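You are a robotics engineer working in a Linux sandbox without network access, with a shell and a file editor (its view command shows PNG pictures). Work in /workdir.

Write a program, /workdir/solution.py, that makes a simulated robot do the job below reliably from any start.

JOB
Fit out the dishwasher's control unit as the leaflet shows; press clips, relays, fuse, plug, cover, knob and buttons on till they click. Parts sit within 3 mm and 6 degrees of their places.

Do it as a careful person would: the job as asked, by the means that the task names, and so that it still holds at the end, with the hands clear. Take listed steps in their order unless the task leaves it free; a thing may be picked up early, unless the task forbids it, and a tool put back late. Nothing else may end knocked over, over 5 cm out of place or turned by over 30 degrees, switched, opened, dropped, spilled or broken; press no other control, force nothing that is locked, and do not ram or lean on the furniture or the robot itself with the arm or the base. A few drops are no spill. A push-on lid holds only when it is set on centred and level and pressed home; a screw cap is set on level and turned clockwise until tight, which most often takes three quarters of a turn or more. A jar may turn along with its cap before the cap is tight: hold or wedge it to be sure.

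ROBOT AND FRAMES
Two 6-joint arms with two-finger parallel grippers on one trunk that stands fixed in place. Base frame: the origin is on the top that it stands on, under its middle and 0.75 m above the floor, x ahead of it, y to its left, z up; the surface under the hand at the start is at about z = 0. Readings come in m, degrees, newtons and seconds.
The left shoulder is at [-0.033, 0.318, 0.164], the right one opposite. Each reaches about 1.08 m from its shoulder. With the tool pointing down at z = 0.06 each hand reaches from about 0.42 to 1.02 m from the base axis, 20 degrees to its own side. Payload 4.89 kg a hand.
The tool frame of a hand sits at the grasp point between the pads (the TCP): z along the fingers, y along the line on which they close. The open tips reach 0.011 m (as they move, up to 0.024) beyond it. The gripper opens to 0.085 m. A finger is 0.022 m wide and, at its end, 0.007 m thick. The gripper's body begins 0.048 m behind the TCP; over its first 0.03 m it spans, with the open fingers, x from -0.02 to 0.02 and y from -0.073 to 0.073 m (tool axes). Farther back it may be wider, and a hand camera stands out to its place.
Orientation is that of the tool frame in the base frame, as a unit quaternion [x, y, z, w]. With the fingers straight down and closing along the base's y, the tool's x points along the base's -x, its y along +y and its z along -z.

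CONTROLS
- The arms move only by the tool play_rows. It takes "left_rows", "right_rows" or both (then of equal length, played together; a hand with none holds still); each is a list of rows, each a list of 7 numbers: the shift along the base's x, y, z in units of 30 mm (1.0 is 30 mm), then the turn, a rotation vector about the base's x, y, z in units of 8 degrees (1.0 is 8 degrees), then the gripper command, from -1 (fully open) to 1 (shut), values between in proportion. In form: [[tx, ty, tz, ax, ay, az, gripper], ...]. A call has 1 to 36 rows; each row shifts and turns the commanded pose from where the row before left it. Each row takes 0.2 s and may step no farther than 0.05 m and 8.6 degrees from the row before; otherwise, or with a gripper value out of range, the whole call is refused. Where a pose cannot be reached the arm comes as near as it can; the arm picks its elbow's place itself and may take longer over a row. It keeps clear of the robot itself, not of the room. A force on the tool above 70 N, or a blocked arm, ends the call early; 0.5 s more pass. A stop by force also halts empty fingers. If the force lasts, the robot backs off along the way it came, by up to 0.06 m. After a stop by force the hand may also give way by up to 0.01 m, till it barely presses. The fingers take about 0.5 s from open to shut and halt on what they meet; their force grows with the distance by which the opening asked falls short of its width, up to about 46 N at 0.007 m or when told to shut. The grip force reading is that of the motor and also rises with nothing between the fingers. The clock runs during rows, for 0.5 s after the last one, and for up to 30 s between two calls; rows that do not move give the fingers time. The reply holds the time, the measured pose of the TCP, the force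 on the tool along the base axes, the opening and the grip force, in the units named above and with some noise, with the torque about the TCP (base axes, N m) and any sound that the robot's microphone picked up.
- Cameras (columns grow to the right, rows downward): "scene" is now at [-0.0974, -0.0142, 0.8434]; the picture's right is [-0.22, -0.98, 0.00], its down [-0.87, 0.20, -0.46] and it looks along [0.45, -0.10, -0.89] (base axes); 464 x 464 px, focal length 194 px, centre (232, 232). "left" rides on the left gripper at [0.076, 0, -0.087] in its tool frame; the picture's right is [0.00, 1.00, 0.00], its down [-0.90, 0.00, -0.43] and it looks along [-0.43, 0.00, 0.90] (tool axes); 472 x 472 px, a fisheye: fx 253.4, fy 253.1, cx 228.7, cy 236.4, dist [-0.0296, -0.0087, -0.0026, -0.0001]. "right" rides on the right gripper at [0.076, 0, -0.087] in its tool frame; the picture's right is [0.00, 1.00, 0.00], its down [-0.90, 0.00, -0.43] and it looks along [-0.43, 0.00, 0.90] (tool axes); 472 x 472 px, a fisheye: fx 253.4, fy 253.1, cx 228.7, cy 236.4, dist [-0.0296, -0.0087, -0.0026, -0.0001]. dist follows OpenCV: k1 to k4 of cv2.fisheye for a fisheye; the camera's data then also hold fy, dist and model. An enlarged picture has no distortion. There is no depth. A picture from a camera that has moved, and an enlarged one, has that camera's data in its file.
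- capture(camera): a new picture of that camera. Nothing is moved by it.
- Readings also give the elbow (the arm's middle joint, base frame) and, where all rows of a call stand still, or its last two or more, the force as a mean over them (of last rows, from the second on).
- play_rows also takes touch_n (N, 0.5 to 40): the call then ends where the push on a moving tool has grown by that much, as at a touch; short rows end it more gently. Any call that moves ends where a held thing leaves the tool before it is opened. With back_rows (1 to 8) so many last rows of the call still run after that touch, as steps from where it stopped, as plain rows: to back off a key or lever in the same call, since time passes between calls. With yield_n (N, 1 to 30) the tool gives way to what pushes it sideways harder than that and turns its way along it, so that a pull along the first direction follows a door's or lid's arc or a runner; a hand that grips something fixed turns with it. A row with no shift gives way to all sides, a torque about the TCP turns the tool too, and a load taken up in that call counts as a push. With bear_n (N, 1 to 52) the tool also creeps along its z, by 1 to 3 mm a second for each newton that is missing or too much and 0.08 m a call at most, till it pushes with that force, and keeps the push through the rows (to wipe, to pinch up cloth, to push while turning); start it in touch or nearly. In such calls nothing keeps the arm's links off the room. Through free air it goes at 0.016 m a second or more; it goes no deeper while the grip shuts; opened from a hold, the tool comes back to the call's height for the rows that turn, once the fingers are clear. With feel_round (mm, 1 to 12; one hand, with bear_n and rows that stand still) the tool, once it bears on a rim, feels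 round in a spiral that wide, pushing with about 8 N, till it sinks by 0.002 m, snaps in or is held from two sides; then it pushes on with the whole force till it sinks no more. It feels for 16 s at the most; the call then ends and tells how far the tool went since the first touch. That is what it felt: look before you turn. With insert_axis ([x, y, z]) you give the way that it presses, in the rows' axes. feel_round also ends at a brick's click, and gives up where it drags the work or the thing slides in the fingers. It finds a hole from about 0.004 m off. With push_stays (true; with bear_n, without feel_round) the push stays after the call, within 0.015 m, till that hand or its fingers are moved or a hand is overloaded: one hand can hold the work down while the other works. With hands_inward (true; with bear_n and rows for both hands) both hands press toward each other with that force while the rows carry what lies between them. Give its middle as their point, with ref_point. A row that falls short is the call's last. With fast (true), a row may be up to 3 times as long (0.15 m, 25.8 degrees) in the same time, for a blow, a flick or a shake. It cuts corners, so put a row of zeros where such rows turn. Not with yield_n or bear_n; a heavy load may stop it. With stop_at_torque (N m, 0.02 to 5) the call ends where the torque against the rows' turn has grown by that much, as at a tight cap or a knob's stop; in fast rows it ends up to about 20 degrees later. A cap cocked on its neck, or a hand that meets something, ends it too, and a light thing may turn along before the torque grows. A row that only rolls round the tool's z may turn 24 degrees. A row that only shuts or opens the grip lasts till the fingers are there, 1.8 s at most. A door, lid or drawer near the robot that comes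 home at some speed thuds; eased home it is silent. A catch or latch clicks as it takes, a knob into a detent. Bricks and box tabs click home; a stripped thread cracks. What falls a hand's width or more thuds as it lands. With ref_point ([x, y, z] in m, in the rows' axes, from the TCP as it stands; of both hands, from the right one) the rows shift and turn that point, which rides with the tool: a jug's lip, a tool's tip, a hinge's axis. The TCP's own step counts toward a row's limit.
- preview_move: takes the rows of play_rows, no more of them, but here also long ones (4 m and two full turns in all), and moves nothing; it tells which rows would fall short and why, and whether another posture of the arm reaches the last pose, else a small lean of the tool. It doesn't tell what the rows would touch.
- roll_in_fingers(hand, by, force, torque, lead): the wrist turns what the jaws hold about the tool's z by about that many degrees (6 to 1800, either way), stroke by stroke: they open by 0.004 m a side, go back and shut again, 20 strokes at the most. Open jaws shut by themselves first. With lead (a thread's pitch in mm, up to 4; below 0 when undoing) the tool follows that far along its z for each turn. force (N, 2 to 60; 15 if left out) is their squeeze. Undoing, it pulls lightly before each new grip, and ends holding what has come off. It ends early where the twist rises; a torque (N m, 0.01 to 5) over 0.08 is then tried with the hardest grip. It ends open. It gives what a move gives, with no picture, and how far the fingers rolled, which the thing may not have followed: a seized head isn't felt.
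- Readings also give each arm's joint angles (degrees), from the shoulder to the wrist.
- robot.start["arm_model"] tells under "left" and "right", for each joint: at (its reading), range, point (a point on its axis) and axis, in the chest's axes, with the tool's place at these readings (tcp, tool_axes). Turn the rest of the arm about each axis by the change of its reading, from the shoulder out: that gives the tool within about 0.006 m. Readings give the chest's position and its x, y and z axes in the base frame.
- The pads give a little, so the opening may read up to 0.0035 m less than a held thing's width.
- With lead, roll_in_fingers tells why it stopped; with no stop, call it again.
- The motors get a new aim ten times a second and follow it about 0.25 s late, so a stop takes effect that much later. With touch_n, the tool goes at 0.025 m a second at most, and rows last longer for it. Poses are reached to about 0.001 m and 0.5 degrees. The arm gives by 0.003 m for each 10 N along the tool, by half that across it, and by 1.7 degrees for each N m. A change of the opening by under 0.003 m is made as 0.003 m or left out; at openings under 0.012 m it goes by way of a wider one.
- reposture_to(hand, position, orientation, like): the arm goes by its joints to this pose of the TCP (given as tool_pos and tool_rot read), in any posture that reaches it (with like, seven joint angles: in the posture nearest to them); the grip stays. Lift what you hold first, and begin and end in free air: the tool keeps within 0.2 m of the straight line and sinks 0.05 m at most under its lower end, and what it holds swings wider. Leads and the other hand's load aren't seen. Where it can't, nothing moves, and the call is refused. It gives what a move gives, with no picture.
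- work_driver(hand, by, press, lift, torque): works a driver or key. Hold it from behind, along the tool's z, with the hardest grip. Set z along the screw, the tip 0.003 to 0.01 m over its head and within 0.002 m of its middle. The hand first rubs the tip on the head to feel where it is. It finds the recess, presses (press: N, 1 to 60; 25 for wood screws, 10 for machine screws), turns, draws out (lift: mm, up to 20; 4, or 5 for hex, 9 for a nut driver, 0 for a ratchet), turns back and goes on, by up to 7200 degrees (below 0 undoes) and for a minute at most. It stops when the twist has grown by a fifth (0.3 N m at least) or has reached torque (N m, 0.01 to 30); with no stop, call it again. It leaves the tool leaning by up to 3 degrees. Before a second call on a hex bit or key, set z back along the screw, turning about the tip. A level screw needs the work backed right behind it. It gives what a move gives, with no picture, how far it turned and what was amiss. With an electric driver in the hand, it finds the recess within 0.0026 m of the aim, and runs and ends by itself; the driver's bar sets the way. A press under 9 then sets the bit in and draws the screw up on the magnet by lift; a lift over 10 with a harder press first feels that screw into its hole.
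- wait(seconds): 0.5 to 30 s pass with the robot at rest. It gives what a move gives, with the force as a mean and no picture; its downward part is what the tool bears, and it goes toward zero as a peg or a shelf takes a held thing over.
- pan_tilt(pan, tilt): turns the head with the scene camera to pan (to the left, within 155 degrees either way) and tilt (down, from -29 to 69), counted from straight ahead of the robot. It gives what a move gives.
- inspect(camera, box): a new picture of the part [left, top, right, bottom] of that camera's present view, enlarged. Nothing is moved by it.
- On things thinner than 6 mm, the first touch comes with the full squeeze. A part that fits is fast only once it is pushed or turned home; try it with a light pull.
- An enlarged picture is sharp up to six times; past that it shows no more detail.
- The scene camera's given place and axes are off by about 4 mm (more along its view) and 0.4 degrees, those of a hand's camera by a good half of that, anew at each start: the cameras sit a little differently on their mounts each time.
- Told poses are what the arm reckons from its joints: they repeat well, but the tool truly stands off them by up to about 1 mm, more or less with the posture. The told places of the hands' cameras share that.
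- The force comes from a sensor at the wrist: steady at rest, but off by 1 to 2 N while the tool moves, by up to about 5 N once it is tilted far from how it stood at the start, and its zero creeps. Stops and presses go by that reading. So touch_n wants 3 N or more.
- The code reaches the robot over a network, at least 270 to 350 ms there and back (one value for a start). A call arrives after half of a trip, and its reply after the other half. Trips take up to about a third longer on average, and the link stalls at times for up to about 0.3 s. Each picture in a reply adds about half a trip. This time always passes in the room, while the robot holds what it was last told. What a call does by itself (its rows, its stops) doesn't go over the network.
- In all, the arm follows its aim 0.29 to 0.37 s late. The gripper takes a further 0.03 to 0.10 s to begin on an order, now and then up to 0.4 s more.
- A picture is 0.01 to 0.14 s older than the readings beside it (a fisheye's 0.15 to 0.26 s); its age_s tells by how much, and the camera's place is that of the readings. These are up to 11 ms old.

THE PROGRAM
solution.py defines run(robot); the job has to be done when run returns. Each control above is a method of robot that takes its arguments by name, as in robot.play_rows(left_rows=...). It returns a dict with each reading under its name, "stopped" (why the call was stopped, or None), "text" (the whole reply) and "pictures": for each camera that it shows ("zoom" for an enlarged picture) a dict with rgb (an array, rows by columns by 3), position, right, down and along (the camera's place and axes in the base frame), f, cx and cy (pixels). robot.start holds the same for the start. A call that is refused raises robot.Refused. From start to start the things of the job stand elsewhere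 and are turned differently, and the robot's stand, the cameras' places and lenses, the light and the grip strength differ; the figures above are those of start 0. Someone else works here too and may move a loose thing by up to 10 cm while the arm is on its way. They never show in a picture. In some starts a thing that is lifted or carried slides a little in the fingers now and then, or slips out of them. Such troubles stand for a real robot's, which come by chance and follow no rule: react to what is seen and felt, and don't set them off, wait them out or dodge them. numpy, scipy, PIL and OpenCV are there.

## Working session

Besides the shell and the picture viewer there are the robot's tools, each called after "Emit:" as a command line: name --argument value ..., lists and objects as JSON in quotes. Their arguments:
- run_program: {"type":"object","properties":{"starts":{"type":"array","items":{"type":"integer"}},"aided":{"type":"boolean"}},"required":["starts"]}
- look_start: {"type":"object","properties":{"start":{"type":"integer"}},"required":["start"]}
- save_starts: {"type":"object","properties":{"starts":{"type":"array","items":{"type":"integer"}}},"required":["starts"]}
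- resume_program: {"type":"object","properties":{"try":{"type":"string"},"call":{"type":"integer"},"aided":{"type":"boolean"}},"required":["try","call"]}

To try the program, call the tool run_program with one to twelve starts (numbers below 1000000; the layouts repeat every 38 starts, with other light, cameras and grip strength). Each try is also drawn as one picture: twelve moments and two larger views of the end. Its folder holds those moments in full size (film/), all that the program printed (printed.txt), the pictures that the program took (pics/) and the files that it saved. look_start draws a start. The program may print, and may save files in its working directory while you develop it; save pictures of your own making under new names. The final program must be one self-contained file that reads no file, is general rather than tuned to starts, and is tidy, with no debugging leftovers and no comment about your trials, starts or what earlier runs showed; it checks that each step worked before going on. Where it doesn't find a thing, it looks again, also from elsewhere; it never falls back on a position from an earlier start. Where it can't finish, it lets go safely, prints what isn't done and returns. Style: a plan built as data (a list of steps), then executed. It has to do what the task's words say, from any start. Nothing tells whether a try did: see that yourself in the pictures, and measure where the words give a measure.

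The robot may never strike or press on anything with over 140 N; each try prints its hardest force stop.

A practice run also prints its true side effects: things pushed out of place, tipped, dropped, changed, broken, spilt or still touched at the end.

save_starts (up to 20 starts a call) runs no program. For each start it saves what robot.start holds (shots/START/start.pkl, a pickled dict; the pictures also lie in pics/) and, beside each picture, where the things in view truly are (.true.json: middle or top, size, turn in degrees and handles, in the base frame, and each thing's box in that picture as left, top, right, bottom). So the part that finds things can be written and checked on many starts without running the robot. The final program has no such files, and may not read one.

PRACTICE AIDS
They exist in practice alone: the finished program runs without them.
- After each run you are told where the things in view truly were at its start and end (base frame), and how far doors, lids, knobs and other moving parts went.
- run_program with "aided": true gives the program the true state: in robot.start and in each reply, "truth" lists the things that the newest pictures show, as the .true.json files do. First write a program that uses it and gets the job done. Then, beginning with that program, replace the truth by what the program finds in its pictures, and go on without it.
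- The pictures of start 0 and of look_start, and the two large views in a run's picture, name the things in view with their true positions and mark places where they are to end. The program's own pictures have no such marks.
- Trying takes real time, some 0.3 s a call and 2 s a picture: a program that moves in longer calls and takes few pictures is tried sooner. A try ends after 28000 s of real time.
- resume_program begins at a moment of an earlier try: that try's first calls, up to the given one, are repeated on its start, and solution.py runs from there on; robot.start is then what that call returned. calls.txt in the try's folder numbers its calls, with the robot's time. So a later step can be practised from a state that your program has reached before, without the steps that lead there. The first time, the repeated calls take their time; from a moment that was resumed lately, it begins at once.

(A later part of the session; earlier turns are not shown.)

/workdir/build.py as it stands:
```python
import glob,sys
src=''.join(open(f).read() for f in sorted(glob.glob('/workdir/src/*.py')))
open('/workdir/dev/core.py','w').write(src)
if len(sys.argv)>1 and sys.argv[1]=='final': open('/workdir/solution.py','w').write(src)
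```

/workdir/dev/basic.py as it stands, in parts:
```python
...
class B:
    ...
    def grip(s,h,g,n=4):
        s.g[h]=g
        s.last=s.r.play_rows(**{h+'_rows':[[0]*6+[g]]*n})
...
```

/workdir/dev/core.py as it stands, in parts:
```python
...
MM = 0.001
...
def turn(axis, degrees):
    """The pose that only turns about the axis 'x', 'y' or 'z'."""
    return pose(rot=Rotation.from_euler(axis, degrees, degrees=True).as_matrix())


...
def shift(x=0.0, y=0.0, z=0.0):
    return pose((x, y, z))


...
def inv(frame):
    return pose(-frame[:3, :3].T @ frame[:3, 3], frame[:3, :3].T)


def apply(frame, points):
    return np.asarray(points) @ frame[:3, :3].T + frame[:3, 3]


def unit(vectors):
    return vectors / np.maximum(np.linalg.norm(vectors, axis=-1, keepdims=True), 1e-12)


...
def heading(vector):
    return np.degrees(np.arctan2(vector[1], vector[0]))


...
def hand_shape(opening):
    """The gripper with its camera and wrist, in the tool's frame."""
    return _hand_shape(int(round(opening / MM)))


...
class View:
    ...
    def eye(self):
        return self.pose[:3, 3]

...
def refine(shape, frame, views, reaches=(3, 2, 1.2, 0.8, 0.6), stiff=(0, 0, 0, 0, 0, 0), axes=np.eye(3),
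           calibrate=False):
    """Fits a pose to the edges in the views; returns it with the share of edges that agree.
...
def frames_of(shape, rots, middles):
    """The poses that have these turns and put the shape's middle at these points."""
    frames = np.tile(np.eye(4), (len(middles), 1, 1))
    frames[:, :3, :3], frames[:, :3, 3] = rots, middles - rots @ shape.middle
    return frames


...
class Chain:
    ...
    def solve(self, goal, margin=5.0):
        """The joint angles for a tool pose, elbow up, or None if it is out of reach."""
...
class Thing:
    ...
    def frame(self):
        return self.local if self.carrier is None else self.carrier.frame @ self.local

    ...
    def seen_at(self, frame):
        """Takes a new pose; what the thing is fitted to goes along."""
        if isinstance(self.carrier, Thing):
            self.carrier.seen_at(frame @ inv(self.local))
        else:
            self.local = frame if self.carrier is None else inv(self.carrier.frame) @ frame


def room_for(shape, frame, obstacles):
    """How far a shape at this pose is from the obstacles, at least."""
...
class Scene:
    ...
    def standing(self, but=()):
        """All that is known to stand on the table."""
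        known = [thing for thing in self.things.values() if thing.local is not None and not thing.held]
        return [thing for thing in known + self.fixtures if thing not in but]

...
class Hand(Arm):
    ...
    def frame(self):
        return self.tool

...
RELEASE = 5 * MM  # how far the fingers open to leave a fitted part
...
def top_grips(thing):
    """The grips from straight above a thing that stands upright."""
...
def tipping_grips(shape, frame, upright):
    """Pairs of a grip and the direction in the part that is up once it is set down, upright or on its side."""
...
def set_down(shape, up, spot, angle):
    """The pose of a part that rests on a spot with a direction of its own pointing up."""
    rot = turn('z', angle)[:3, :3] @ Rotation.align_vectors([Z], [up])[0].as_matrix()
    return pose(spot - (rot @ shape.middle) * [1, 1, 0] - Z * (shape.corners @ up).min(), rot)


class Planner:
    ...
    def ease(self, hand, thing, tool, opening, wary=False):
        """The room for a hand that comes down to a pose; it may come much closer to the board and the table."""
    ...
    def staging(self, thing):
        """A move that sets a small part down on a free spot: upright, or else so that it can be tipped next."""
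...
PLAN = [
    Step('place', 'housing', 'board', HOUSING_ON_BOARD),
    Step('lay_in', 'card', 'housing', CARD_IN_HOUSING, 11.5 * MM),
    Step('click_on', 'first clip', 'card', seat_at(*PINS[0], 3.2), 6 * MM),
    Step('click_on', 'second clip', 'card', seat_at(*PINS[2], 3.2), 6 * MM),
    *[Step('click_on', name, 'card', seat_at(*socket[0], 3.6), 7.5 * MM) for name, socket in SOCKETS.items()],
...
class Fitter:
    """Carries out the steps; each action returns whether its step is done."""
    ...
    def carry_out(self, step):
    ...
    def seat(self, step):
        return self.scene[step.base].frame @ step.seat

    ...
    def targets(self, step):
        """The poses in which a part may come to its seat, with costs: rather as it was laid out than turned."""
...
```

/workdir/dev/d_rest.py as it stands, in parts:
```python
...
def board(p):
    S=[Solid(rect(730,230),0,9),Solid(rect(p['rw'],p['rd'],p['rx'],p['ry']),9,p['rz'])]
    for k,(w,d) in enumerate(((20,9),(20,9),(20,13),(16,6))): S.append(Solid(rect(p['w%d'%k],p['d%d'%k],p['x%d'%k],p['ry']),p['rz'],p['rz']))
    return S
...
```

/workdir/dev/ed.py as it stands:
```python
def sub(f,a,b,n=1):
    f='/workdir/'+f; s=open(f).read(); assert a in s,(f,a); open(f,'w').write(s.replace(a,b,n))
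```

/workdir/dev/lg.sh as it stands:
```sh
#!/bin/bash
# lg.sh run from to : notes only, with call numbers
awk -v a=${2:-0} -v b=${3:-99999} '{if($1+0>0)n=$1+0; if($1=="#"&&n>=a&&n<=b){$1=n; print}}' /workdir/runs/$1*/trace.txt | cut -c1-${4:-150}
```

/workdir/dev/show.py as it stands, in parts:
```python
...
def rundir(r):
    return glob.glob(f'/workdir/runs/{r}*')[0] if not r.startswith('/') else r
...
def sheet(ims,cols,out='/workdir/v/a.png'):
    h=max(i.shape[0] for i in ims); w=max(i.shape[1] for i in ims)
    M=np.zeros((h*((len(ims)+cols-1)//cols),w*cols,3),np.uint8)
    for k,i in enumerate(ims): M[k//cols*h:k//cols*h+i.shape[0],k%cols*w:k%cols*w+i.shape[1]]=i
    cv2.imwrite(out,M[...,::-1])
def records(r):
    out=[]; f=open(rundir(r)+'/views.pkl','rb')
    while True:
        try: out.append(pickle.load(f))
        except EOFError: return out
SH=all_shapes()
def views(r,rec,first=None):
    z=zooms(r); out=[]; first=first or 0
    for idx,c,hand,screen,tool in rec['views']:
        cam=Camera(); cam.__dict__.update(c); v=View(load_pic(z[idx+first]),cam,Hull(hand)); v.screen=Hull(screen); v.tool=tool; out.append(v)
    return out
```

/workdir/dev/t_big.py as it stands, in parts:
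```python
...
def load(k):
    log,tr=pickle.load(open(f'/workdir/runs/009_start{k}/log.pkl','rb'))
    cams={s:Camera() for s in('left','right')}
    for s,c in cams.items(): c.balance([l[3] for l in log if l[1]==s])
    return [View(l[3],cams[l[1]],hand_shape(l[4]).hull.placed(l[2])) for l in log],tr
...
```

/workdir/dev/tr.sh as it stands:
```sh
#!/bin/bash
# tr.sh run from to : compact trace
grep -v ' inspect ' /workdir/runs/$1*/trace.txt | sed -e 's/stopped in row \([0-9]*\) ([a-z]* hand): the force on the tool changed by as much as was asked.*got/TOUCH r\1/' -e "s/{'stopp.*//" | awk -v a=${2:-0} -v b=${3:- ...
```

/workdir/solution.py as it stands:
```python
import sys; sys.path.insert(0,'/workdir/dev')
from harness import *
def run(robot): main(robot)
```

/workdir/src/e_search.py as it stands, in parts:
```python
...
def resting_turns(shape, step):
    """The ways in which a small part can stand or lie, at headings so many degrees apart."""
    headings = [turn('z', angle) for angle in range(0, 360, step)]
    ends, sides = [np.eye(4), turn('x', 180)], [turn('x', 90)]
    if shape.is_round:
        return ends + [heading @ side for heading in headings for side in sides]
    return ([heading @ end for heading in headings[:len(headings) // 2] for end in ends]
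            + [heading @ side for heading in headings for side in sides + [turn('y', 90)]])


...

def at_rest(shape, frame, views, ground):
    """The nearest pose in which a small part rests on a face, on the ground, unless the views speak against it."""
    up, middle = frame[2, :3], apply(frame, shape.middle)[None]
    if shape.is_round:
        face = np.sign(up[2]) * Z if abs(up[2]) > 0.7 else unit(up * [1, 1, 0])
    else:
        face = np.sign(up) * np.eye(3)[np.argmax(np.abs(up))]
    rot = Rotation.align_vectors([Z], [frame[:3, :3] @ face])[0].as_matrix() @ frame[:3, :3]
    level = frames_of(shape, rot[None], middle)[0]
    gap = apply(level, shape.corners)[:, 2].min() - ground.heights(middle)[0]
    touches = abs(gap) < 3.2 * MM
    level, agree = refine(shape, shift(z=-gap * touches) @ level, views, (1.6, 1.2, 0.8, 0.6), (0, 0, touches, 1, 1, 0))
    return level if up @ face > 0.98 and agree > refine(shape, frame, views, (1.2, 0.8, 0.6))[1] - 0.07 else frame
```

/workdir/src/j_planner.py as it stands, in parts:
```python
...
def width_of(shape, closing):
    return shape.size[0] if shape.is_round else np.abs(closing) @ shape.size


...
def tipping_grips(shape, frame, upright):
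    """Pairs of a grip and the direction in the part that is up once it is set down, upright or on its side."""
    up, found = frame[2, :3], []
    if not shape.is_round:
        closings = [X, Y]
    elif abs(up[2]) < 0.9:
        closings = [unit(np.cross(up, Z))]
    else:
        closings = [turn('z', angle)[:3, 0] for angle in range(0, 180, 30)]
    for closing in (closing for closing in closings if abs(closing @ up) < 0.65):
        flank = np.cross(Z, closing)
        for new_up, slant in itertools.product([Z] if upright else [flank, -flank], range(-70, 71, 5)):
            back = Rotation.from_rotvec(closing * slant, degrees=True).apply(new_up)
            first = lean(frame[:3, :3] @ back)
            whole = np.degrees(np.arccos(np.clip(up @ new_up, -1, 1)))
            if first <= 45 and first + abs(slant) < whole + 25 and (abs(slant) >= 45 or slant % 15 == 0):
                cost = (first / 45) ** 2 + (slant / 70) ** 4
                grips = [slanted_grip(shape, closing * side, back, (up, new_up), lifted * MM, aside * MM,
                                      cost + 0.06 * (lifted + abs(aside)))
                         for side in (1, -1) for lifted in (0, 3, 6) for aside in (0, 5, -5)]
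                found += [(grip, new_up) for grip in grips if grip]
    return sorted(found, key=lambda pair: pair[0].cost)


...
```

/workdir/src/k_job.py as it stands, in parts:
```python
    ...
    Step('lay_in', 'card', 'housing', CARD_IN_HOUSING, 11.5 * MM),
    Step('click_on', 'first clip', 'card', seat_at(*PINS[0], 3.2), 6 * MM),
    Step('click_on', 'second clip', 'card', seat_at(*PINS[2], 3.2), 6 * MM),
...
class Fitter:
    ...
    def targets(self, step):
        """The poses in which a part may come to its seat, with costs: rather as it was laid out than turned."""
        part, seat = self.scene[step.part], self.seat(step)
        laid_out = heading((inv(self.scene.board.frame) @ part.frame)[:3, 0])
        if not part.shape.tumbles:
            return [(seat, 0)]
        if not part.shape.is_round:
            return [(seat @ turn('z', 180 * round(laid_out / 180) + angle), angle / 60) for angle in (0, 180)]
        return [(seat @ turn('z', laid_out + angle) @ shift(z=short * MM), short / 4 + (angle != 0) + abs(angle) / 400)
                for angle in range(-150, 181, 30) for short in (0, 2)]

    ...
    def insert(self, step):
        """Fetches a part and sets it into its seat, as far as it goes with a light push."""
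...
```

```bash
cd /workdir && sort -k2 -n /tmp/mem.log | tail -1; dev/lg.sh 024_start20 0 160; dev/tr.sh 024_start20 125 150 260 | head -30; python -c "
import pickle; T=pickle.load(open('truth.pkl','rb')); print(type(T)); x=T[3]; print(type(x)); 
for t in (x if isinstance(x,list) else x.values()): print(t)" | cut -c1-200
```

```text
21:54:49 1692 2292
38 calib left 0.64 [-2.04 -2.31 -0.08] [-0.2 -0.21 0.48]
64 calib right 0.85 [-1.66 0.76 0.27] [ 0.04 -0.1 0.33]
64 SAVED s0
70 examine housing 2 0.8 err[0.4, 0.5, -2.1] lean0/0 yaw-90/-90.0
70 STEP housing True saved s1 21:55:58 cpu39
78 examine card 2 0.63 err[-0.1, -1.2, -0.5] lean0/0 yaw-90/-90.0
78 move l card w14 o28 lean 0>0 up0 to [ 268. -136. 22.] 0.1s
82 confirm card 0.72 err[0.2, -0.9, -0.5] lean1/0 yaw-90/-90.0
83 short -0.5
88 grip [0. 0. 0.] [0. 0. 0.] err[0.2, -0.8, -0.7] lean0/0 yaw-90/-90.0
89 confirm housing 0.9 err[0.1, -0.4, -1.7] lean0/0 yaw-90/-90.0
90 short 0.7
100 examine card 2 0.8 err[0.6, 0.2, -1.7] lean0/0 yaw-90/-90.0
100 STEP card True saved s2 21:56:59 cpu40
106 examine first clip 2 [0.88 0.34] err[0.2, -0.2, -0.0] lean0/0 yaw-30/-160.0
112 examine second clip 2 [0.92 0.24] err[0.1, -0.1, -0.0] lean0/0 yaw-31/45.0
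112 move r first clip w15 o29 lean 0>0 up0 to [225. -62. 26.] 2.8s
116 confirm first clip 0.94 err[0.0, -0.5, -0.0] lean0/0 yaw-29/-160.0
117 short 0.2
122 grip [0. 0. 0.] [0. 0. 0.] err[-0.2, -0.4, -0.7] lean1/1 yaw-30/-162.0
123 confirm card 0.86 err[0.5, 0.0, -2.0] lean0/0 yaw-90/-90.0
124 short 8.0
131 confirm first clip 0.95 err[0.2, 0.3, -0.8] lean0/0 yaw-31/-162.0
132 short 0.5
134 pressed True
136 confirm card 0.88 err[0.5, 0.3, -2.0] lean0/0 yaw-90/-90.0
136 confirm first clip 0.92 err[-0.2, 0.0, -0.5] lean0/0 yaw-30/-162.0
136 STEP first clip True saved s3 21:58:29 cpu46
136 no move second clip 1.0s
136 move r second clip w15 o29 lean 0>0 up0 to [ 390. -356. 9.] 0.2s
140 confirm second clip 0.94 err[-0.1, -0.2, -0.0] lean0/0 yaw-33/45.0
141 short 0.4
146 grip [0. 0. 0.] [0. 0. 0.] err[-0.3, 0.0, 0.1] lean0/0 yaw-30/48.0
147 short 0.0
155 examine second clip 2 [0.9 0.33] err[0.3, 0.0, -0.0] lean0/0 yaw-165/48.0
155 no move second clip 4.0s
155 move r second clip w15 o29 lean 0>0 up0 to [ 390. -356. 9.] 0.1s
159 confirm second clip 0.91 err[0.5, -0.5, -0.0] lean0/0 yaw-166/48.0
160 short 0.3
125 t249.2 r n5 {'bear_n': 9, 'yield_n': 2} p[228.4, -60.5, 54.3] f[-3.4, -2.2, 9.1] g14.8  
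126 t251.2 r n3  p[228.4, -60.5, 54.4] f[-1.0, -0.1, -0.2] g19.5  
127 t253.3 r n5  p[228.4, -61.0, 101.3] f[-0.7, -0.6, -1.3] g19.5  
130 t256.6 r n5  p[224.4, -63.0, 114.7] f[-0.3, -0.1, -1.7] g0.0  
#   confirm first clip 0.95 err[0.2, 0.3, -0.8] lean0/0 yaw-31/-162.0
132 t261.1 r n14 {'touch_n': 5.0} p[224.5, -62.1, 65.4] f[-0.7, -0.8, 1.1] g0.0 TOUCH r14"}
#   short 0.5
133 t263.1 r n5 {'bear_n': 20, 'yield_n': 2} p[224.5, -62.6, 63.8] f[-0.8, -1.7, 19.2] g0.0  {'heard': 'snap'}
134 t265.1 r n5 {'bear_n': 2, 'yield_n': 2} p[224.2, -63.1, 64.2] f[-0.8, 1.8, 2.8] g0.0  
#   pressed True
135 t267.3 r n5  p[223.7, -63.2, 114.0] f[-1.1, -0.3, -0.8] g0.0  
#   confirm card 0.88 err[0.5, 0.3, -2.0] lean0/0 yaw-90/-90.0
#   confirm first clip 0.92 err[-0.2, 0.0, -0.5] lean0/0 yaw-30/-162.0
# STEP first clip True saved s3 21:58:29 cpu46
#   no move second clip 1.0s
#   move r second clip w15 o29 lean 0>0 up0 to [ 390. -356.    9.] 0.2s
139 t275.4 r n20  p[439.8, -425.2, 74.9] f[-0.5, 0.1, -0.7] g28.9  
#   confirm second clip 0.94 err[-0.1, -0.2, -0.0] lean0/0 yaw-33/45.0
141 t279.6 r n13 {'touch_n': 5.0} p[439.9, -426.2, 26.4] f[-0.9, -0.5, 0.7] g28.9  
#   short 0.4
142 t281.6 r n3  p[439.9, -426.2, 26.5] f[-1.0, -0.5, 0.8] g14.8  
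143 t283.6 r n5  p[440.0, -426.1, 76.5] f[-0.1, -0.6, -0.4] g14.8  
145 t286.4 r n7  p[394.8, -355.9, 85.6] f[-0.9, 0.0, -0.5] g14.8  
#   grip [0. 0. 0.] [0. 0. 0.] err[-0.3, 0.0, 0.1] lean0/0 yaw-30/48.0
147 t291.3 r n15 {'touch_n': 5.1} p[395.4, -355.9, 35.5] f[-0.4, -0.3, 1.1] g14.8 TOUCH r15"}
#   short 0.0
148 t293.1 r n3  p[395.4, -355.9, 35.5] f[-0.6, -0.4, 0.6] g28.9  
149 t295.2 r n5  p[395.5, -355.8, 85.3] f[-0.8, -0.1, -1.2] g28.9  
<class 'dict'>
<class 'list'>
{'name': 'control housing', 'centre': [0.197, -0.094, 0.025], 'size': [0.22, 0.13, 0.038], 'yaw': 173.0, 'tilt': 2, 'foot_top_z': [0.002, 0.048], 'box': [387, 3, 483, 128]}
{'name': 'circuit card', 'centre': [0.21, 0.123, 0.042], 'size': [0.17, 0.112, 0.053], 'yaw': 133.0, 'tilt': 9, 'foot_top_z': [0.0, 0.085]}
{'name': 'white clip', 'centre': [0.412, -0.394, 0.016], 'size': [0.015, 0.015, 0.014], 'yaw': -19.0, 'tilt': 0, 'foot_top_z': [0.009, 0.023], 'box': [350, 113, 363, 125]}
{'name': 'white clip', 'centre': [0.367, -0.406, 0.016], 'size': [0.015, 0.015, 0.014], 'yaw': 96.0, 'tilt': 0, 'foot_top_z': [0.009, 0.023], 'box': [344, 87, 357, 99]}
{'name': 'blue relay', 'centre': [0.378, 0.164, 0.019], 'size': [0.028, 0.017, 0.028], 'yaw': 172.0, 'tilt': 97, 'foot_top_z': [0.009, 0.029]}
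{'name': 'blue relay', 'centre': [0.453, 0.071, 0.009], 'size': [0.028, 0.017, 0.028], 'yaw': 42.0, 'tilt': 90, 'foot_top_z': [0.0, 0.017], 'box': [475, 166, 485, 183]}
{'name': 'orange relay', 'centre': [0.454, -0.122, 0.011], 'size': [0.028, 0.021, 0.031], 'yaw': -83.0, 'tilt': 90, 'foot_top_z': [0.0, 0.021], 'box': [438, 153, 455, 172]}
{'name': 'fuse', 'centre': [0.343, -0.232, 0.016], 'size': [0.024, 0.013, 0.025], 'yaw': 79.0, 'tilt': 90, 'foot_top_z': [0.009, 0.022], 'box': [410, 92, 429, 114]}
{'name': 'coding plug', 'centre': [0.385, -0.128, 0.023], 'size': [0.016, 0.02, 0.024], 'yaw': -90.0, 'tilt': 0, 'foot_top_z': [0.011, 0.035], 'box': [444, 126, 458, 142]}
{'name': 'control cover', 'centre': [0.268, -0.375, 0.036], 'size': [0.22, 0.13, 0.053], 'yaw': -90.0, 'tilt': 0, 'foot_top_z': [0.009, 0.062], 'box': [288, -4, 446, 111]}
{'name': 'program knob', 'centre': [0.385, -0.21, 0.019], 'size': [0.032, 0.032, 0.02], 'yaw': -90.0, 'tilt': 0, 'foot_top_z': [0.009, 0.029], 'box': [417, 113, 438, 137]}
{'name': 'green button', 'centre': [0.385, -0.28, 0.017], 'size': [0.018, 0.018, 0.015], 'yaw': -90.0, 'tilt': 0, 'foot_top_z': [0.009, 0.024], 'box': [398, 109, 411, 124]}
{'name': 'red button', 'centre': [0.454, -0.247, 0.008], 'size': [0.018, 0.018, 0.015], 'yaw': 6.0, 'tilt': 0, 'foot_top_z': [0.0, 0.015], 'box': [405, 147, 417, 158]}
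{'name': 'control unit leaflet', 'centre': [0.618, -0.131, 0.133], 'size': [0.398, 0.193, 0.265], 'yaw': -89.0, 'tilt': 0, 'foot_top_z': [0.0, 0.265], 'box': [348, 176, 498, 358]}
{'name': 'teal napkin', 'centre': [0.419, -0.606, 0.019], 'corners': [[0.496, -0.645, 0.008], [0.415, -0.513, 0.004], [0.327, -0.591, 0.01], [0.414, -0.694, 0.024]], 'top_z': 0.062, 'own_corners': [[0
{'name': 'control unit parts board', 'centre': [0.31, -0.13, 0.009], 'size': [0.73, 0.23, 0.017], 'yaw': -90.0, 'tilt': 0, 'foot_top_z': [0.0, 0.017], 'box': [279, 1, 494, 172]}
```

```bash
cd /workdir && cat > /tmp/c1.py <<'E'
import sys; sys.path.insert(0,'/workdir/dev')
from show import *
OFF={'cover':0.7,'housing':0.15,'card':-0.2}
for run in ('024_start20','024_start13','024_start8','024_start27','024_start3','024_start1'):
    R=records(run)
    cal=[r for r in R if 4<=len(r['views'])<=6 and r['name'] in('card','cover') and r['n']<80]
    ex=[r for r in R if len(r['views'])==2 and r['name'] in('card','housing') and r['kind']=='refine']
    seen=set(); ex=[r for r in ex if r['n'] not in seen and not seen.add(r['n'])][:4]
    for gam in (0.5,1.0,1.6):
        def V(r):
            vs=views(run,r)
            for v in vs: v.tone=cv2.GaussianBlur((v.rgb+12)**gam/gam/112**(gam-1)*0.756,(0,0),0.8)
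            return vs
        cams={}; out=[]
        for r in cal:
            vs=V(r); cam=vs[0].camera; key=tuple(cam.grey); cam.mount_error=np.eye(4)
            for v in vs: v.camera=cam
            g,a=refine(SH[r['name']],r['prior'],vs,(6,5,4,3,2,1.5,1,.8,.6),calibrate=True); cams[key]=cam
            out.append('%s m%.1f a%.2f z%.1f|'%(r['name'][:3],cam.mount_error[2,3]*1e3,a,g[2,3]*1e3))
        for r in ex:
            vs=V(r)
            for v in vs: v.camera=cams[tuple(v.camera.grey)]
            sh=SH[r['name']]; g,a=refine(sh,r['prior'],vs,(6,4,3,2,1.2,.8,.6))
            tr=[t for t in r['truth'] if r['name'] in t['name']][0]
            out.append('%s%s%.2f'%(r['name'][:3],np.round((apply(g,sh.middle)-tr['centre'])*1000,1).tolist(),a))
        print(run[9:],gam,' '.join(out))
E
python /tmp/c1.py
```

```text
20 0.5 car m-0.1 a0.65 z16.6| cov m0.3 a0.85 z8.0| hou[0.4, 0.5, -2.1]0.80 car[-0.1, -1.2, -0.5]0.63 car[0.6, 0.2, -1.7]0.80
20 1.0 car m-0.3 a0.69 z16.8| cov m0.1 a0.87 z8.1| hou[0.3, 0.5, -1.9]0.76 car[-0.0, -1.1, -0.2]0.69 car[0.6, 0.2, -1.8]0.80
20 1.6 car m-0.3 a0.68 z16.9| cov m0.0 a0.87 z8.1| hou[0.3, 0.5, -1.6]0.70 car[-0.1, -1.1, -0.1]0.71 car[0.6, 0.2, -2.0]0.78
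13 0.5 car m1.9 a0.76 z13.6| cov m-6.4 a0.79 z9.4| hou[-0.2, -0.3, -2.3]0.70 hou[-0.5, -0.3, -0.9]0.65 car[-0.4, -0.3, -0.5]0.75 car[-0.3, -0.9, 0.6]0.66
13 1.0 car m1.9 a0.77 z13.7| cov m-6.5 a0.84 z9.3| hou[-0.3, -0.3, -1.7]0.74 hou[-0.6, -0.2, -0.8]0.65 car[-0.4, -0.3, -0.5]0.75 car[-0.3, -0.9, 0.2]0.72
13 1.6 car m1.9 a0.74 z13.7| cov m-6.7 a0.86 z9.3| hou[-0.4, -0.4, -1.1]0.70 hou[-0.7, -0.2, -0.2]0.58 car[-0.4, -0.3, -0.5]0.73 car[-0.4, -1.0, -0.1]0.73
8 0.5 car m2.0 a0.83 z17.0| cov m-0.9 a0.82 z8.9| hou[-0.2, 0.3, -0.7]0.74 hou[-0.1, 0.4, -0.8]0.79 car[0.4, -0.2, -0.2]0.79 car[0.4, 0.1, -0.5]0.79
8 1.0 car m2.0 a0.82 z17.0| cov m-1.1 a0.84 z9.0| hou[-0.2, 0.4, -0.4]0.68 hou[-0.1, 0.4, -0.6]0.74 car[0.4, -0.2, -0.2]0.80 car[0.4, 0.1, -0.6]0.80
8 1.6 car m2.0 a0.80 z17.0| cov m-1.2 a0.85 z9.1| hou[-0.3, 0.4, -0.1]0.63 hou[-0.2, 0.4, -0.4]0.67 car[0.4, -0.2, -0.2]0.79 car[0.4, 0.1, -0.7]0.78
27 0.5 car m-2.6 a0.77 z14.0| cov m0.2 a0.78 z9.4| hou[0.6, -0.3, -1.1]0.75 hou[0.7, -0.4, -0.6]0.74 car[0.6, 0.6, -0.2]0.75 car[0.9, -0.4, -0.1]0.71
27 1.0 car m-2.6 a0.75 z14.0| cov m0.1 a0.82 z9.3| hou[0.5, -0.2, -0.8]0.71 hou[0.7, -0.3, -0.4]0.70 car[0.6, 0.6, -0.3]0.73 car[0.9, -0.3, -0.2]0.74
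27 1.6 car m-2.5 a0.69 z14.0| cov m-0.0 a0.83 z9.4| hou[0.4, -0.2, -0.5]0.58 hou[0.6, -0.3, -0.1]0.51 car[0.6, 0.6, -0.3]0.67 car[0.9, -0.4, -0.2]0.72
3 0.5 car m4.0 a0.77 z15.8| cov m-1.4 a0.84 z9.1| hou[0.3, 0.6, -0.6]0.86 hou[0.1, 0.4, -0.7]0.80 car[0.2, 0.5, 0.3]0.79 car[-0.1, 0.2, -0.3]0.81
3 1.0 car m4.0 a0.77 z15.7| cov m-1.5 a0.85 z9.1| hou[0.3, 0.6, -0.4]0.82 hou[0.1, 0.4, -0.5]0.75 car[0.2, 0.6, 0.3]0.80 car[-0.0, 0.2, -0.4]0.81
3 1.6 car m4.0 a0.76 z15.7| cov m-1.6 a0.84 z9.1| hou[0.3, 0.7, -0.2]0.75 hou[0.0, 0.4, -0.4]0.66 car[0.1, 0.6, 0.3]0.79 car[-0.0, 0.2, -0.5]0.79
1 0.5 cov m0.0 a0.79 z9.1| car m-2.2 a0.80 z9.1| hou[-0.4, 0.1, 0.0]0.82 hou[-0.4, -0.2, -0.7]0.77 car[0.5, 0.3, 0.2]0.82 car[-0.4, -0.3, -0.3]0.82
1 1.0 cov m-0.1 a0.81 z9.1| car m-2.2 a0.78 z9.1| hou[-0.4, 0.3, 0.1]0.80 hou[-0.4, -0.2, -0.6]0.71 car[0.4, 0.3, 0.2]0.81 car[-0.5, -0.2, -0.4]0.82
1 1.6 cov m-0.2 a0.80 z9.1| car m-2.3 a0.72 z9.1| hou[-0.4, 0.3, 0.3]0.71 hou[-0.5, -0.2, -0.3]0.58 car[0.3, 0.4, 0.3]0.77 car[-0.5, -0.2, -0.5]0.79
```

```bash
cd /workdir && cat > dev/dry.py <<'E'
"""dry run of the planning on true layouts, no physics"""
import sys,pickle,time; sys.path.insert(0,'/workdir/dev')
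import core
from core import *
np.set_printoptions(suppress=True,linewidth=200,precision=2)
T=pickle.load(open('/workdir/truth.pkl','rb'))
S0=pickle.load(open('/workdir/shots/0/start.pkl','rb'))
class Fake:
    class Refused(Exception): pass
    def __init__(s): s.start=S0
    def preview_move(s,**k): return {'every row is in reach':1}
NAMES={'board':'parts board','leaflet':'leaflet','housing':'housing','card':'circuit card','cover':'cover','first clip':'clip','second clip':'clip','first blue relay':'blue relay','second blue relay':'blue relay','orange relay':'orange','fuse':'fuse','plug':'plug','knob':'knob','green button':'green button','red button':'red button'}
def frame_of(name,shape,t,board,rng):
    c=np.array(t['centre'],float); yaw=turn('z',t['yaw']); tilt=t.get('tilt',0)
    if name=='board': return shift(c[0],c[1],0)@yaw
    if name=='leaflet': return shift(c[0],c[1],0)@yaw
    if tilt==0: cands=[yaw]
    elif shape.tumbles and not shape.is_round and 60<tilt<120:
        cands=[yaw@turn('y',p)@turn('x',s*tilt) for s in (1,-1) for p in range(-24,25,3)]
    else: cands=[turn('z',a)@turn('x',tilt)@turn('z',-a)@yaw for a in range(0,360,5)]
    fr=frames_of(shape,np.array([f[:3,:3] for f in cands]),np.tile(c,(len(cands),1)))
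    def cost(f):
        z=apply(f,shape.corners)[:,2]
        return abs(np.ptp(z)-np.ptp(t['foot_top_z']))*(0 if shape.is_round else .5)+max(0,-room_for(shape,f,board))+rng.random()*1e-4
    return min(fr,key=cost)
def setup(k,seed=0,noise=1.0):
    rng=np.random.default_rng(k+100*seed); F=Fitter(Fake()); sc=F.scene; left=list(T[k]); 
    for name,key in NAMES.items():
        t=next((t for t in left if key in t['name']),None)
        if t is None: t=next(t for t in T[0] if key in t['name'])
        else: left.remove(t)
        sc[name].local=frame_of(name,sc[name].shape,t,[sc.board,sc.table] if name!='board' else None,rng)
    F.log=[]; F.travel=0
    def examine(t):
        if not t.examined and not t.shape.tumbles: t.seen_at(shift(*rng.normal(size=2)*.3*MM*noise,0)@t.frame)
        t.examined=True; return True
    F.finder.examine=examine; F.finder.confirm=lambda *a,**k:None; F.finder.follow_load=lambda *a:None; F.finder.survey=lambda *a:None
    for h in F.hands:
        def mk(h):
            def play(poses,**o):
                h.tool=poses[-1]; j=h.chain.solve(h.tool,margin=0)
                if j is not None: h.joints=j
                h.gap=h.opening if h.opening>0 or not h.want else h.want
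                if 'bear_n' in o and o['bear_n']>15: h.clicked=True
            h.play=play; h.want=0; h.view=lambda *a,**k:None
            take=h.take; lower=h.lower; let=h.let_go
            def tk(t,g):
                h.want=g.width; F.log.append(f'{h.side[0]}:{t.name.split()[0][:3]}{t.name.split()[-1][:1]}'); take(t,g)
            def lg(o): h.want=0; let(o)
            def lw(goal,beyond=0,force=5): play([goal]); return 0
            h.take=tk; h.lower=lw; h.let_go=lg
        mk(h)
    return F
def dry(k,seed=0,verbose=False):
    F=setup(k,seed); msgs=[]; core.print=lambda *a:msgs.append(' '.join(map(str,a))); t=time.process_time(); core.ATTEMPTS=3
    for st in PLAN:
        if not F.carry_out(st): break
    else: st=None
    print(k,'OK ' if st is None else 'FAIL',len(F.log),'%.0fs'%(time.process_time()-t),' '.join(F.log[-40:]) if verbose else '',dict(Counter(msgs)) or '',flush=True)
    return F
if __name__=='__main__':
    for k in eval(sys.argv[1]): dry(k,int(sys.argv[2]) if len(sys.argv)>2 else 0,len(sys.argv)>3)
E
timeout 500 python dev/dry.py "[0,20]" 0 v; cat > /tmp/d1.py <<'E'
import sys; sys.path.insert(0,'/workdir/dev')
from dry import *
F=setup(20)
for st in PLAN[:3]: F.carry_out(st)
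for st in PLAN[2:4]:
  part=F.scene[st.part]; h=F.hands[0]
  best=[]
  for g in top_grips(part):
    for target,c in F.targets(st):
        tool=target@g.pose
        best.append((round(F.planner.ease(h,part,tool,g.width+RELEASE)*1000,2),round(heading(tool[:3,1])),np.round(g.tips[:3,3]*1000).tolist(),round((inv(F.seat(st))@target)[2,3]*1000)))
  print(st.part,sorted(set(map(lambda b:(b[0],b[1]%180,b[2][2],round(np.hypot(*b[2][:2])),b[3]),best)),reverse=True)[:12])
E
python /tmp/d1.py
```

```text
0 FAIL 20 73s l:carc r:firc r:secc r:secc r:secc r:secc r:secc r:secc r:secc r:secc r:secc r:secc r:secc r:secc r:secc r:secc r:secc r:secc r:secc r:secc {'second clip: no hand can bring the second clip to its seat': 3}
20 FAIL 1 4s l:carc {'first clip: no hand can take the first clip': 3}
first clip: no hand can take the first clip
first clip: no hand can take the first clip
first clip: no hand can take the first clip
first clip: no hand can take the first clip
first clip: no hand can take the first clip
first clip: no hand can take the first clip
first clip: no hand can take the first clip
first clip: no hand can take the first clip
first clip [(np.float64(1.87), 105, 6.0, 5, 2), (np.float64(1.87), 105, 6.0, 4, 2), (np.float64(0.94), 105, 6.0, 5, 0), (np.float64(0.94), 105, 6.0, 4, 0), (np.float64(0.47), 105, 3.0, 5, 2), (np.float64(0.47), 105, 3.0, 4, 2), (np.float64(0.33), 165, 6.0, 5, 2), (np.float64(0.33), 165, 6.0, 4, 2), (np.float64(0.33), 165, 6.0, 0, 2), (np.float64(0.33), 135, 6.0, 5, 2), (np.float64(0.33), 135, 6.0, 4, 2), (np.float64(0.33), 135, 6.0, 0, 2)]
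second clip [(np.float64(0.33), 170, 6.0, 5, 2), (np.float64(0.33), 170, 6.0, 4, 2), (np.float64(0.33), 170, 6.0, 0, 2), (np.float64(0.33), 140, 6.0, 5, 2), (np.float64(0.33), 140, 6.0, 4, 2), (np.float64(0.33), 140, 6.0, 0, 2), (np.float64(0.33), 110, 6.0, 5, 2), (np.float64(0.33), 110, 6.0, 4, 2), (np.float64(0.33), 110, 6.0, 0, 2), (np.float64(0.33), 80, 6.0, 5, 2), (np.float64(0.33), 80, 6.0, 4, 2), (np.float64(0.33), 80, 6.0, 0, 2)]
```

```bash
cd /workdir && cat > /tmp/e4.py <<'E'
import sys; sys.path.insert(0,'/workdir/dev')
from ed import sub
sub('src/k_job.py',"for angle in range(-150, 181, 30) for short in (0, 2)]","for angle in range(-150, 181, 30) for short in (0, 4.5)]")
sub('src/k_job.py',"short / 4 +","short / 9 +")
sub('src/k_job.py',"3.2), 6 * MM)","3.2), 7.5 * MM)",2)
s=open('/workdir/src/j_planner.py').read()
a=s.index("    if not shape.is_round:\n        closings = [X, Y]"); b=s.index("            back = Rotation.from_rotvec(closing * slant")
s=s[:a]+'''    if not shape.is_round:
        closings = [X, Y]
    elif abs(up[2]) < 0.9:
        closings = [unit(np.cross(up, Z))]
    else:
        closings = [turn('z', angle)[:3, 0] for angle in range(0, 180, 30)]
    changes = [(closing, Z if upright else np.cross(Z, closing) * side)
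               for closing in closings for side in ((1,) if upright else (1, -1))]
    if not upright and abs(up[2]) < 0.65:
        changes.append((Z, face_up(shape, up * [1, 1, 0])))
    for (closing, new_up), slant in itertools.product(changes, range(-70, 71, 5)):
        if abs(closing @ up) < 0.65:
'''+s[b:]
open('/workdir/src/j_planner.py','w').write(s)
sub('src/j_planner.py',"cost = (first / 45) ** 2 + (slant / 70) ** 4","cost = (first / 45) ** 2 + (slant / 70) ** 4 + closing[2]")
sub('src/j_planner.py',"return shape.size[0] if shape.is_round else np.abs(closing) @ shape.size","return shape.size[0] if shape.is_round and not closing[2] else np.abs(closing) @ shape.size")
sub('src/e_search.py','''    if shape.is_round:
        face = np.sign(up[2]) * Z if abs(up[2]) > 0.7 else unit(up * [1, 1, 0])
    else:
        face = np.sign(up) * np.eye(3)[np.argmax(np.abs(up))]
    rot =''','''    face = face_up(shape, up)
    rot =''')
sub('src/e_search.py','''def at_rest(''','''def face_up(shape, up):
    """The direction nearest to this one, in a part's frame, that points up when the part rests on level ground."""
    if shape.is_round:
        return np.sign(up[2]) * Z if abs(up[2]) > 0.7 else unit(up * [1, 1, 0])
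    return np.sign(up) * np.eye(3)[np.argmax(np.abs(up))]


def at_rest(''')
sub('src/e_search.py',"in which a small part rests on a face","in which a part rests on a face")
E
python /tmp/e4.py; python build.py; sed -n '/^def slanted_grip/,/^def set_down/p' src/j_planner.py; (timeout 550 python dev/dry.py "range(0,38,2)" > /tmp/dry0.txt 2>&1 &  timeout 550 python dev/dry.py "range(1,38,2)" > /tmp/dry1.txt 2>&1; wait); sort -n /tmp/dry0.txt /tmp/dry1.txt
```

```text
def slanted_grip(shape, closing, back, ups, lifted, aside, cost):
    """A grip as deep as the table allows in two stances of a small part; None if that holds too little."""
    width, across = width_of(shape, closing), np.cross(back, closing)
    tips = shape.core.mean(0) - back * 5 * MM + across * aside
    for up, spare in list(zip(ups, (2 * MM + lifted, 2 * MM))) * 2:
        lowest = tips @ up - FINGER_HALF_WIDTH * abs(across @ up) - (width / 2 + 0.012) * abs(closing @ up)
        tips = tips + up * max(0.0, (shape.corners @ up).min() + spare - lowest)
    core = shape.core - tips
    held = np.mean((np.abs(core @ across) < FINGER_HALF_WIDTH) & (core @ back > 0.5 * MM))
    return Grip(tips, closing, back, width, cost + 2 * max(0.0, 0.6 - held)) if held > 0.25 else None


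def tipping_grips(shape, frame, upright):
    """Pairs of a grip and the direction in the part that is up once it is set down, upright or on its side."""
    up, found = frame[2, :3], []
    if not shape.is_round:
        closings = [X, Y]
    elif abs(up[2]) < 0.9:
        closings = [unit(np.cross(up, Z))]
    else:
        closings = [turn('z', angle)[:3, 0] for angle in range(0, 180, 30)]
    changes = [(closing, Z if upright else np.cross(Z, closing) * side)
               for closing in closings for side in ((1,) if upright else (1, -1))]
    if not upright and abs(up[2]) < 0.65:
        changes.append((Z, face_up(shape, up * [1, 1, 0])))
    for (closing, new_up), slant in itertools.product(changes, range(-70, 71, 5)):
        if abs(closing @ up) < 0.65:
            back = Rotation.from_rotvec(closing * slant, degrees=True).apply(new_up)
            first = lean(frame[:3, :3] @ back)
            whole = np.degrees(np.arccos(np.clip(up @ new_up, -1, 1)))
            if first <= 45 and first + abs(slant) < whole + 25 and (abs(slant) >= 45 or slant % 15 == 0):
                cost = (first / 45) ** 2 + (slant / 70) ** 4 + closing[2]
                grips = [slanted_grip(shape, closing * side, back, (up, new_up), lifted * MM, aside * MM,
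                                      cost + 0.06 * (lifted + abs(aside)))
                         for side in (1, -1) for lifted in (0, 3, 6) for aside in (0, 5, -5)]
                found += [(grip, new_up) for grip in grips if grip]
    return sorted(found, key=lambda pair: pair[0].cost)


def set_down(shape, up, spot, angle):
0 OK  21 9s  
1 FAIL 21 4s  {'first clip: no hand can bring the first clip to its seat': 3}
2 OK  20 10s  
3 OK  18 7s  
4 FAIL 22 5s  {'second clip: no hand can bring the second clip to its seat': 3}
5 OK  17 6s  
6 FAIL 10 5s  {'orange relay: the right hand finds no way': 3}
7 OK  17 6s  
8 FAIL 21 4s  {'first clip: no hand can bring the first clip to its seat': 3}
9 OK  15 5s  
10 OK  19 6s  
11 OK  18 6s  
12 FAIL 3 4s  {'first clip: no hand can take the first clip': 3}
13 OK  23 9s  
14 FAIL 23 5s  {'second clip: no hand can bring the second clip to its seat': 3}
15 FAIL 4 2s  {'second clip: no hand can take the second clip': 3}
16 FAIL 4 5s  {'second clip: no hand can take the second clip': 3}
17 FAIL 34 66s  {'red button: no hand can bring the red button to its seat': 3}
18 OK  19 6s  
19 OK  20 7s  
20 FAIL 1 4s  {'first clip: no hand can take the first clip': 3}
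21 OK  16 7s  
22 OK  17 8s  
23 OK  19 7s  
24 OK  19 7s  
25 OK  19 7s  
26 FAIL 4 5s  {'second clip: no hand can take the second clip': 3}
27 FAIL 22 5s  {'first clip: no hand can bring the first clip to its seat': 3}
28 OK  18 5s  
29 OK  18 6s  
30 OK  22 8s  
31 OK  20 7s  
32 FAIL 21 4s  {'first clip: no hand can bring the first clip to its seat': 3}
33 OK  22 8s  
34 OK  18 7s  
35 OK  18 7s  
36 OK  17 7s  
37 OK  19 8s  
```

```bash
cd /workdir && cat > /tmp/d2.py <<'E'
import sys; sys.path.insert(0,'/workdir/dev')
from dry import *
import dry as D
for k,name in ((1,'first clip'),(17,'red button'),(12,'first clip'),(20,'first clip'),(16,'second clip'),(26,'second clip'),(15,'second clip')):
    F=setup(k); part=F.scene[name]; h=F.hands[0]
    for st in PLAN[:2]: F.carry_out(st)
    print(k,name,np.round(part.middle*1000),np.round(part.frame[:3,2],2),'board edge',round(F.scene.board.frame[0,3]*1000+115),[ (o.name,round(room_for(part.shape,part.frame,[o])*1000)) for o in F.scene.standing(but=[part]) if room_for(part.shape,part.frame,[o])<0.03])
    for upright in (True,False):
        gs=tipping_grips(part.shape,part.frame,upright)
        e=[F.planner.ease(h,part,part.frame@g.pose,g.width+7*MM) for g,_ in gs]
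        t=[room_for(hand_shape(g.width), set_down(part.shape, up, Z * 0, 0) @ g.pose, [F.scene.table]) for g,up in gs]
        print('   ',upright,len(gs),np.round(np.sort(e)[::-1][:6]*1000,1),'table',np.round(np.sort(t)[::-1][:6]*1000,1))
    m=F.planner.staging(part)
    if m: print('    ->',np.round(m.target[:3,3]*1000),np.round(m.target[:3,2],2),m.grip.cost)
E
python /tmp/d2.py
```

```text
1 first clip [ 429. -279.    7.] [-1.  0.  0.] board edge 421 [('board', 1), ('second clip', 16)]
    True 6 [-17.8 -17.8 -17.8 -17.8 -17.8 -17.8] table [ -2.4  -2.4  -2.4 -24.9 -24.9 -24.9]
    False 24 [11.   8.9 -9.  -9.  -9.  -9. ] table [5. 5. 5. 5. 5. 5.]
    -> [ 398. -353.   16.] [-0.99 -0.1   0.  ] 0.3
17 red button [ 437. -314.    9.] [ 0.98 -0.17  0.  ] board edge 425 [('board', 3), ('green button', 18)]
    True 18 [10.   9.2  9.2  9.1  9.1  9.1] table [2. 2. 2. 2. 2. 2.]
    False 36 [6.8 6.8 6.8 6.8 6.8 6.8] table [8. 8. 8. 8. 8. 8.]
    -> [ 383. -453.   18.] [ 0.98 -0.21  0.  ] 0.3000000000000007
12 first clip [ 434. -390.    7.] [ 0. -0.  1.] board edge 425 [('board', 2), ('second clip', 17)]
    True 108 [-3.1 -3.1 -3.1 -3.1 -3.1 -3.1] table [8. 8. 8. 8. 8. 8.]
    False 72 [2.8 2.8 2.8 1.  1.  1. ] table [-2.4 -2.4 -2.4 -2.4 -2.4 -2.4]
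20 first clip [ 435. -425.    7.] [0. 0. 1.] board edge 425 [('board', 2), ('second clip', 14)]
    True 108 [-2.3 -2.3 -2.3 -2.3 -2.3 -2.3] table [8. 8. 8. 8. 8. 8.]
    False 72 [2.9 2.9 2.9 2.9 2.9 2.9] table [-2.4 -2.4 -2.4 -2.4 -2.4 -2.4]
16 second clip [ 433. -358.    7.] [0. 0. 1.] board edge 425 [('board', 0)]
    True 108 [-3.1 -3.1 -3.1 -3.1 -3.1 -3.1] table [8. 8. 8. 8. 8. 8.]
    False 72 [2.1 2.1 2.1 2.1 2.1 2.1] table [-2.4 -2.4 -2.4 -2.4 -2.4 -2.4]
26 second clip [ 434. -343.    7.] [ 0. -0.  1.] board edge 425 [('board', 1), ('first clip', 15)]
    True 108 [-1.7 -1.7 -1.7 -1.7 -1.7 -1.7] table [8. 8. 8. 8. 8. 8.]
    False 72 [2.8 2.8 2.8 1.5 1.5 1.5] table [-2.4 -2.4 -2.4 -2.4 -2.4 -2.4]
15 second clip [ 434. -421.    7.] [ 0.26 -0.97  0.  ] board edge 425 [('board', 0), ('first clip', 13)]
    True 6 [-17.8 -17.8 -17.8 -17.8 -17.8 -17.8] table [ -2.4  -2.4  -2.4 -24.9 -24.9 -24.9]
    False 24 [ -6.6  -6.6  -6.6  -6.6 -15.1 -15.1] table [5. 5. 5. 5. 5. 5.]
```

```bash
cd /workdir && cat > /tmp/k1.py <<'E'
import sys; sys.path.insert(0,'/workdir/dev')
from show import *
ims=[]
for run in ('024_start3','024_start8','024_start27'):
    R=records(run)
    r=[r for r in R if r['name']=='knob' and r['kind']=='identify'][0]
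    ims+=[np.uint8(v.rgb) for v in views(run,r)]
    st=pickle.load(open(rundir(run)+'/s0.pkl','rb')); B=st['things']['board'][1]; print(B[:3,3]*1000,heading(B[:3,0]))
for run in ('024_start1','024_start13','024_start20'):
    st=pickle.load(open(rundir(run)+'/s0.pkl','rb')); B=st['things']['board'][1]; print(B[:3,3]*1000,heading(B[:3,0]))
sheet(ims,3)
E
python /tmp/k1.py; ls v | head -30; python - <<'E'
import pickle
T=pickle.load(open('/workdir/truth.pkl','rb'))
for k in (0,1,3): print([t['centre'] for t in T[k] if 'board' in t['name']])
E
```

```text
[ 310.31 -129.69   -0.  ] -90.00744604973582
[ 310.15 -130.36   -0.01] -89.98921149768742
[ 310.14 -130.02   -0.01] -89.9681998032712
[306.1  -29.34  -0.01] -90.04769306792353
[ 309.33 -130.13   -0.01] -89.95269383768883
[ 310.15 -130.94   -0.01] -90.01174182244182
a.png
b.png
[[0.31, -0.13, 0.009]]
[[0.306, -0.029, 0.009]]
[[0.31, -0.13, 0.009]]
```

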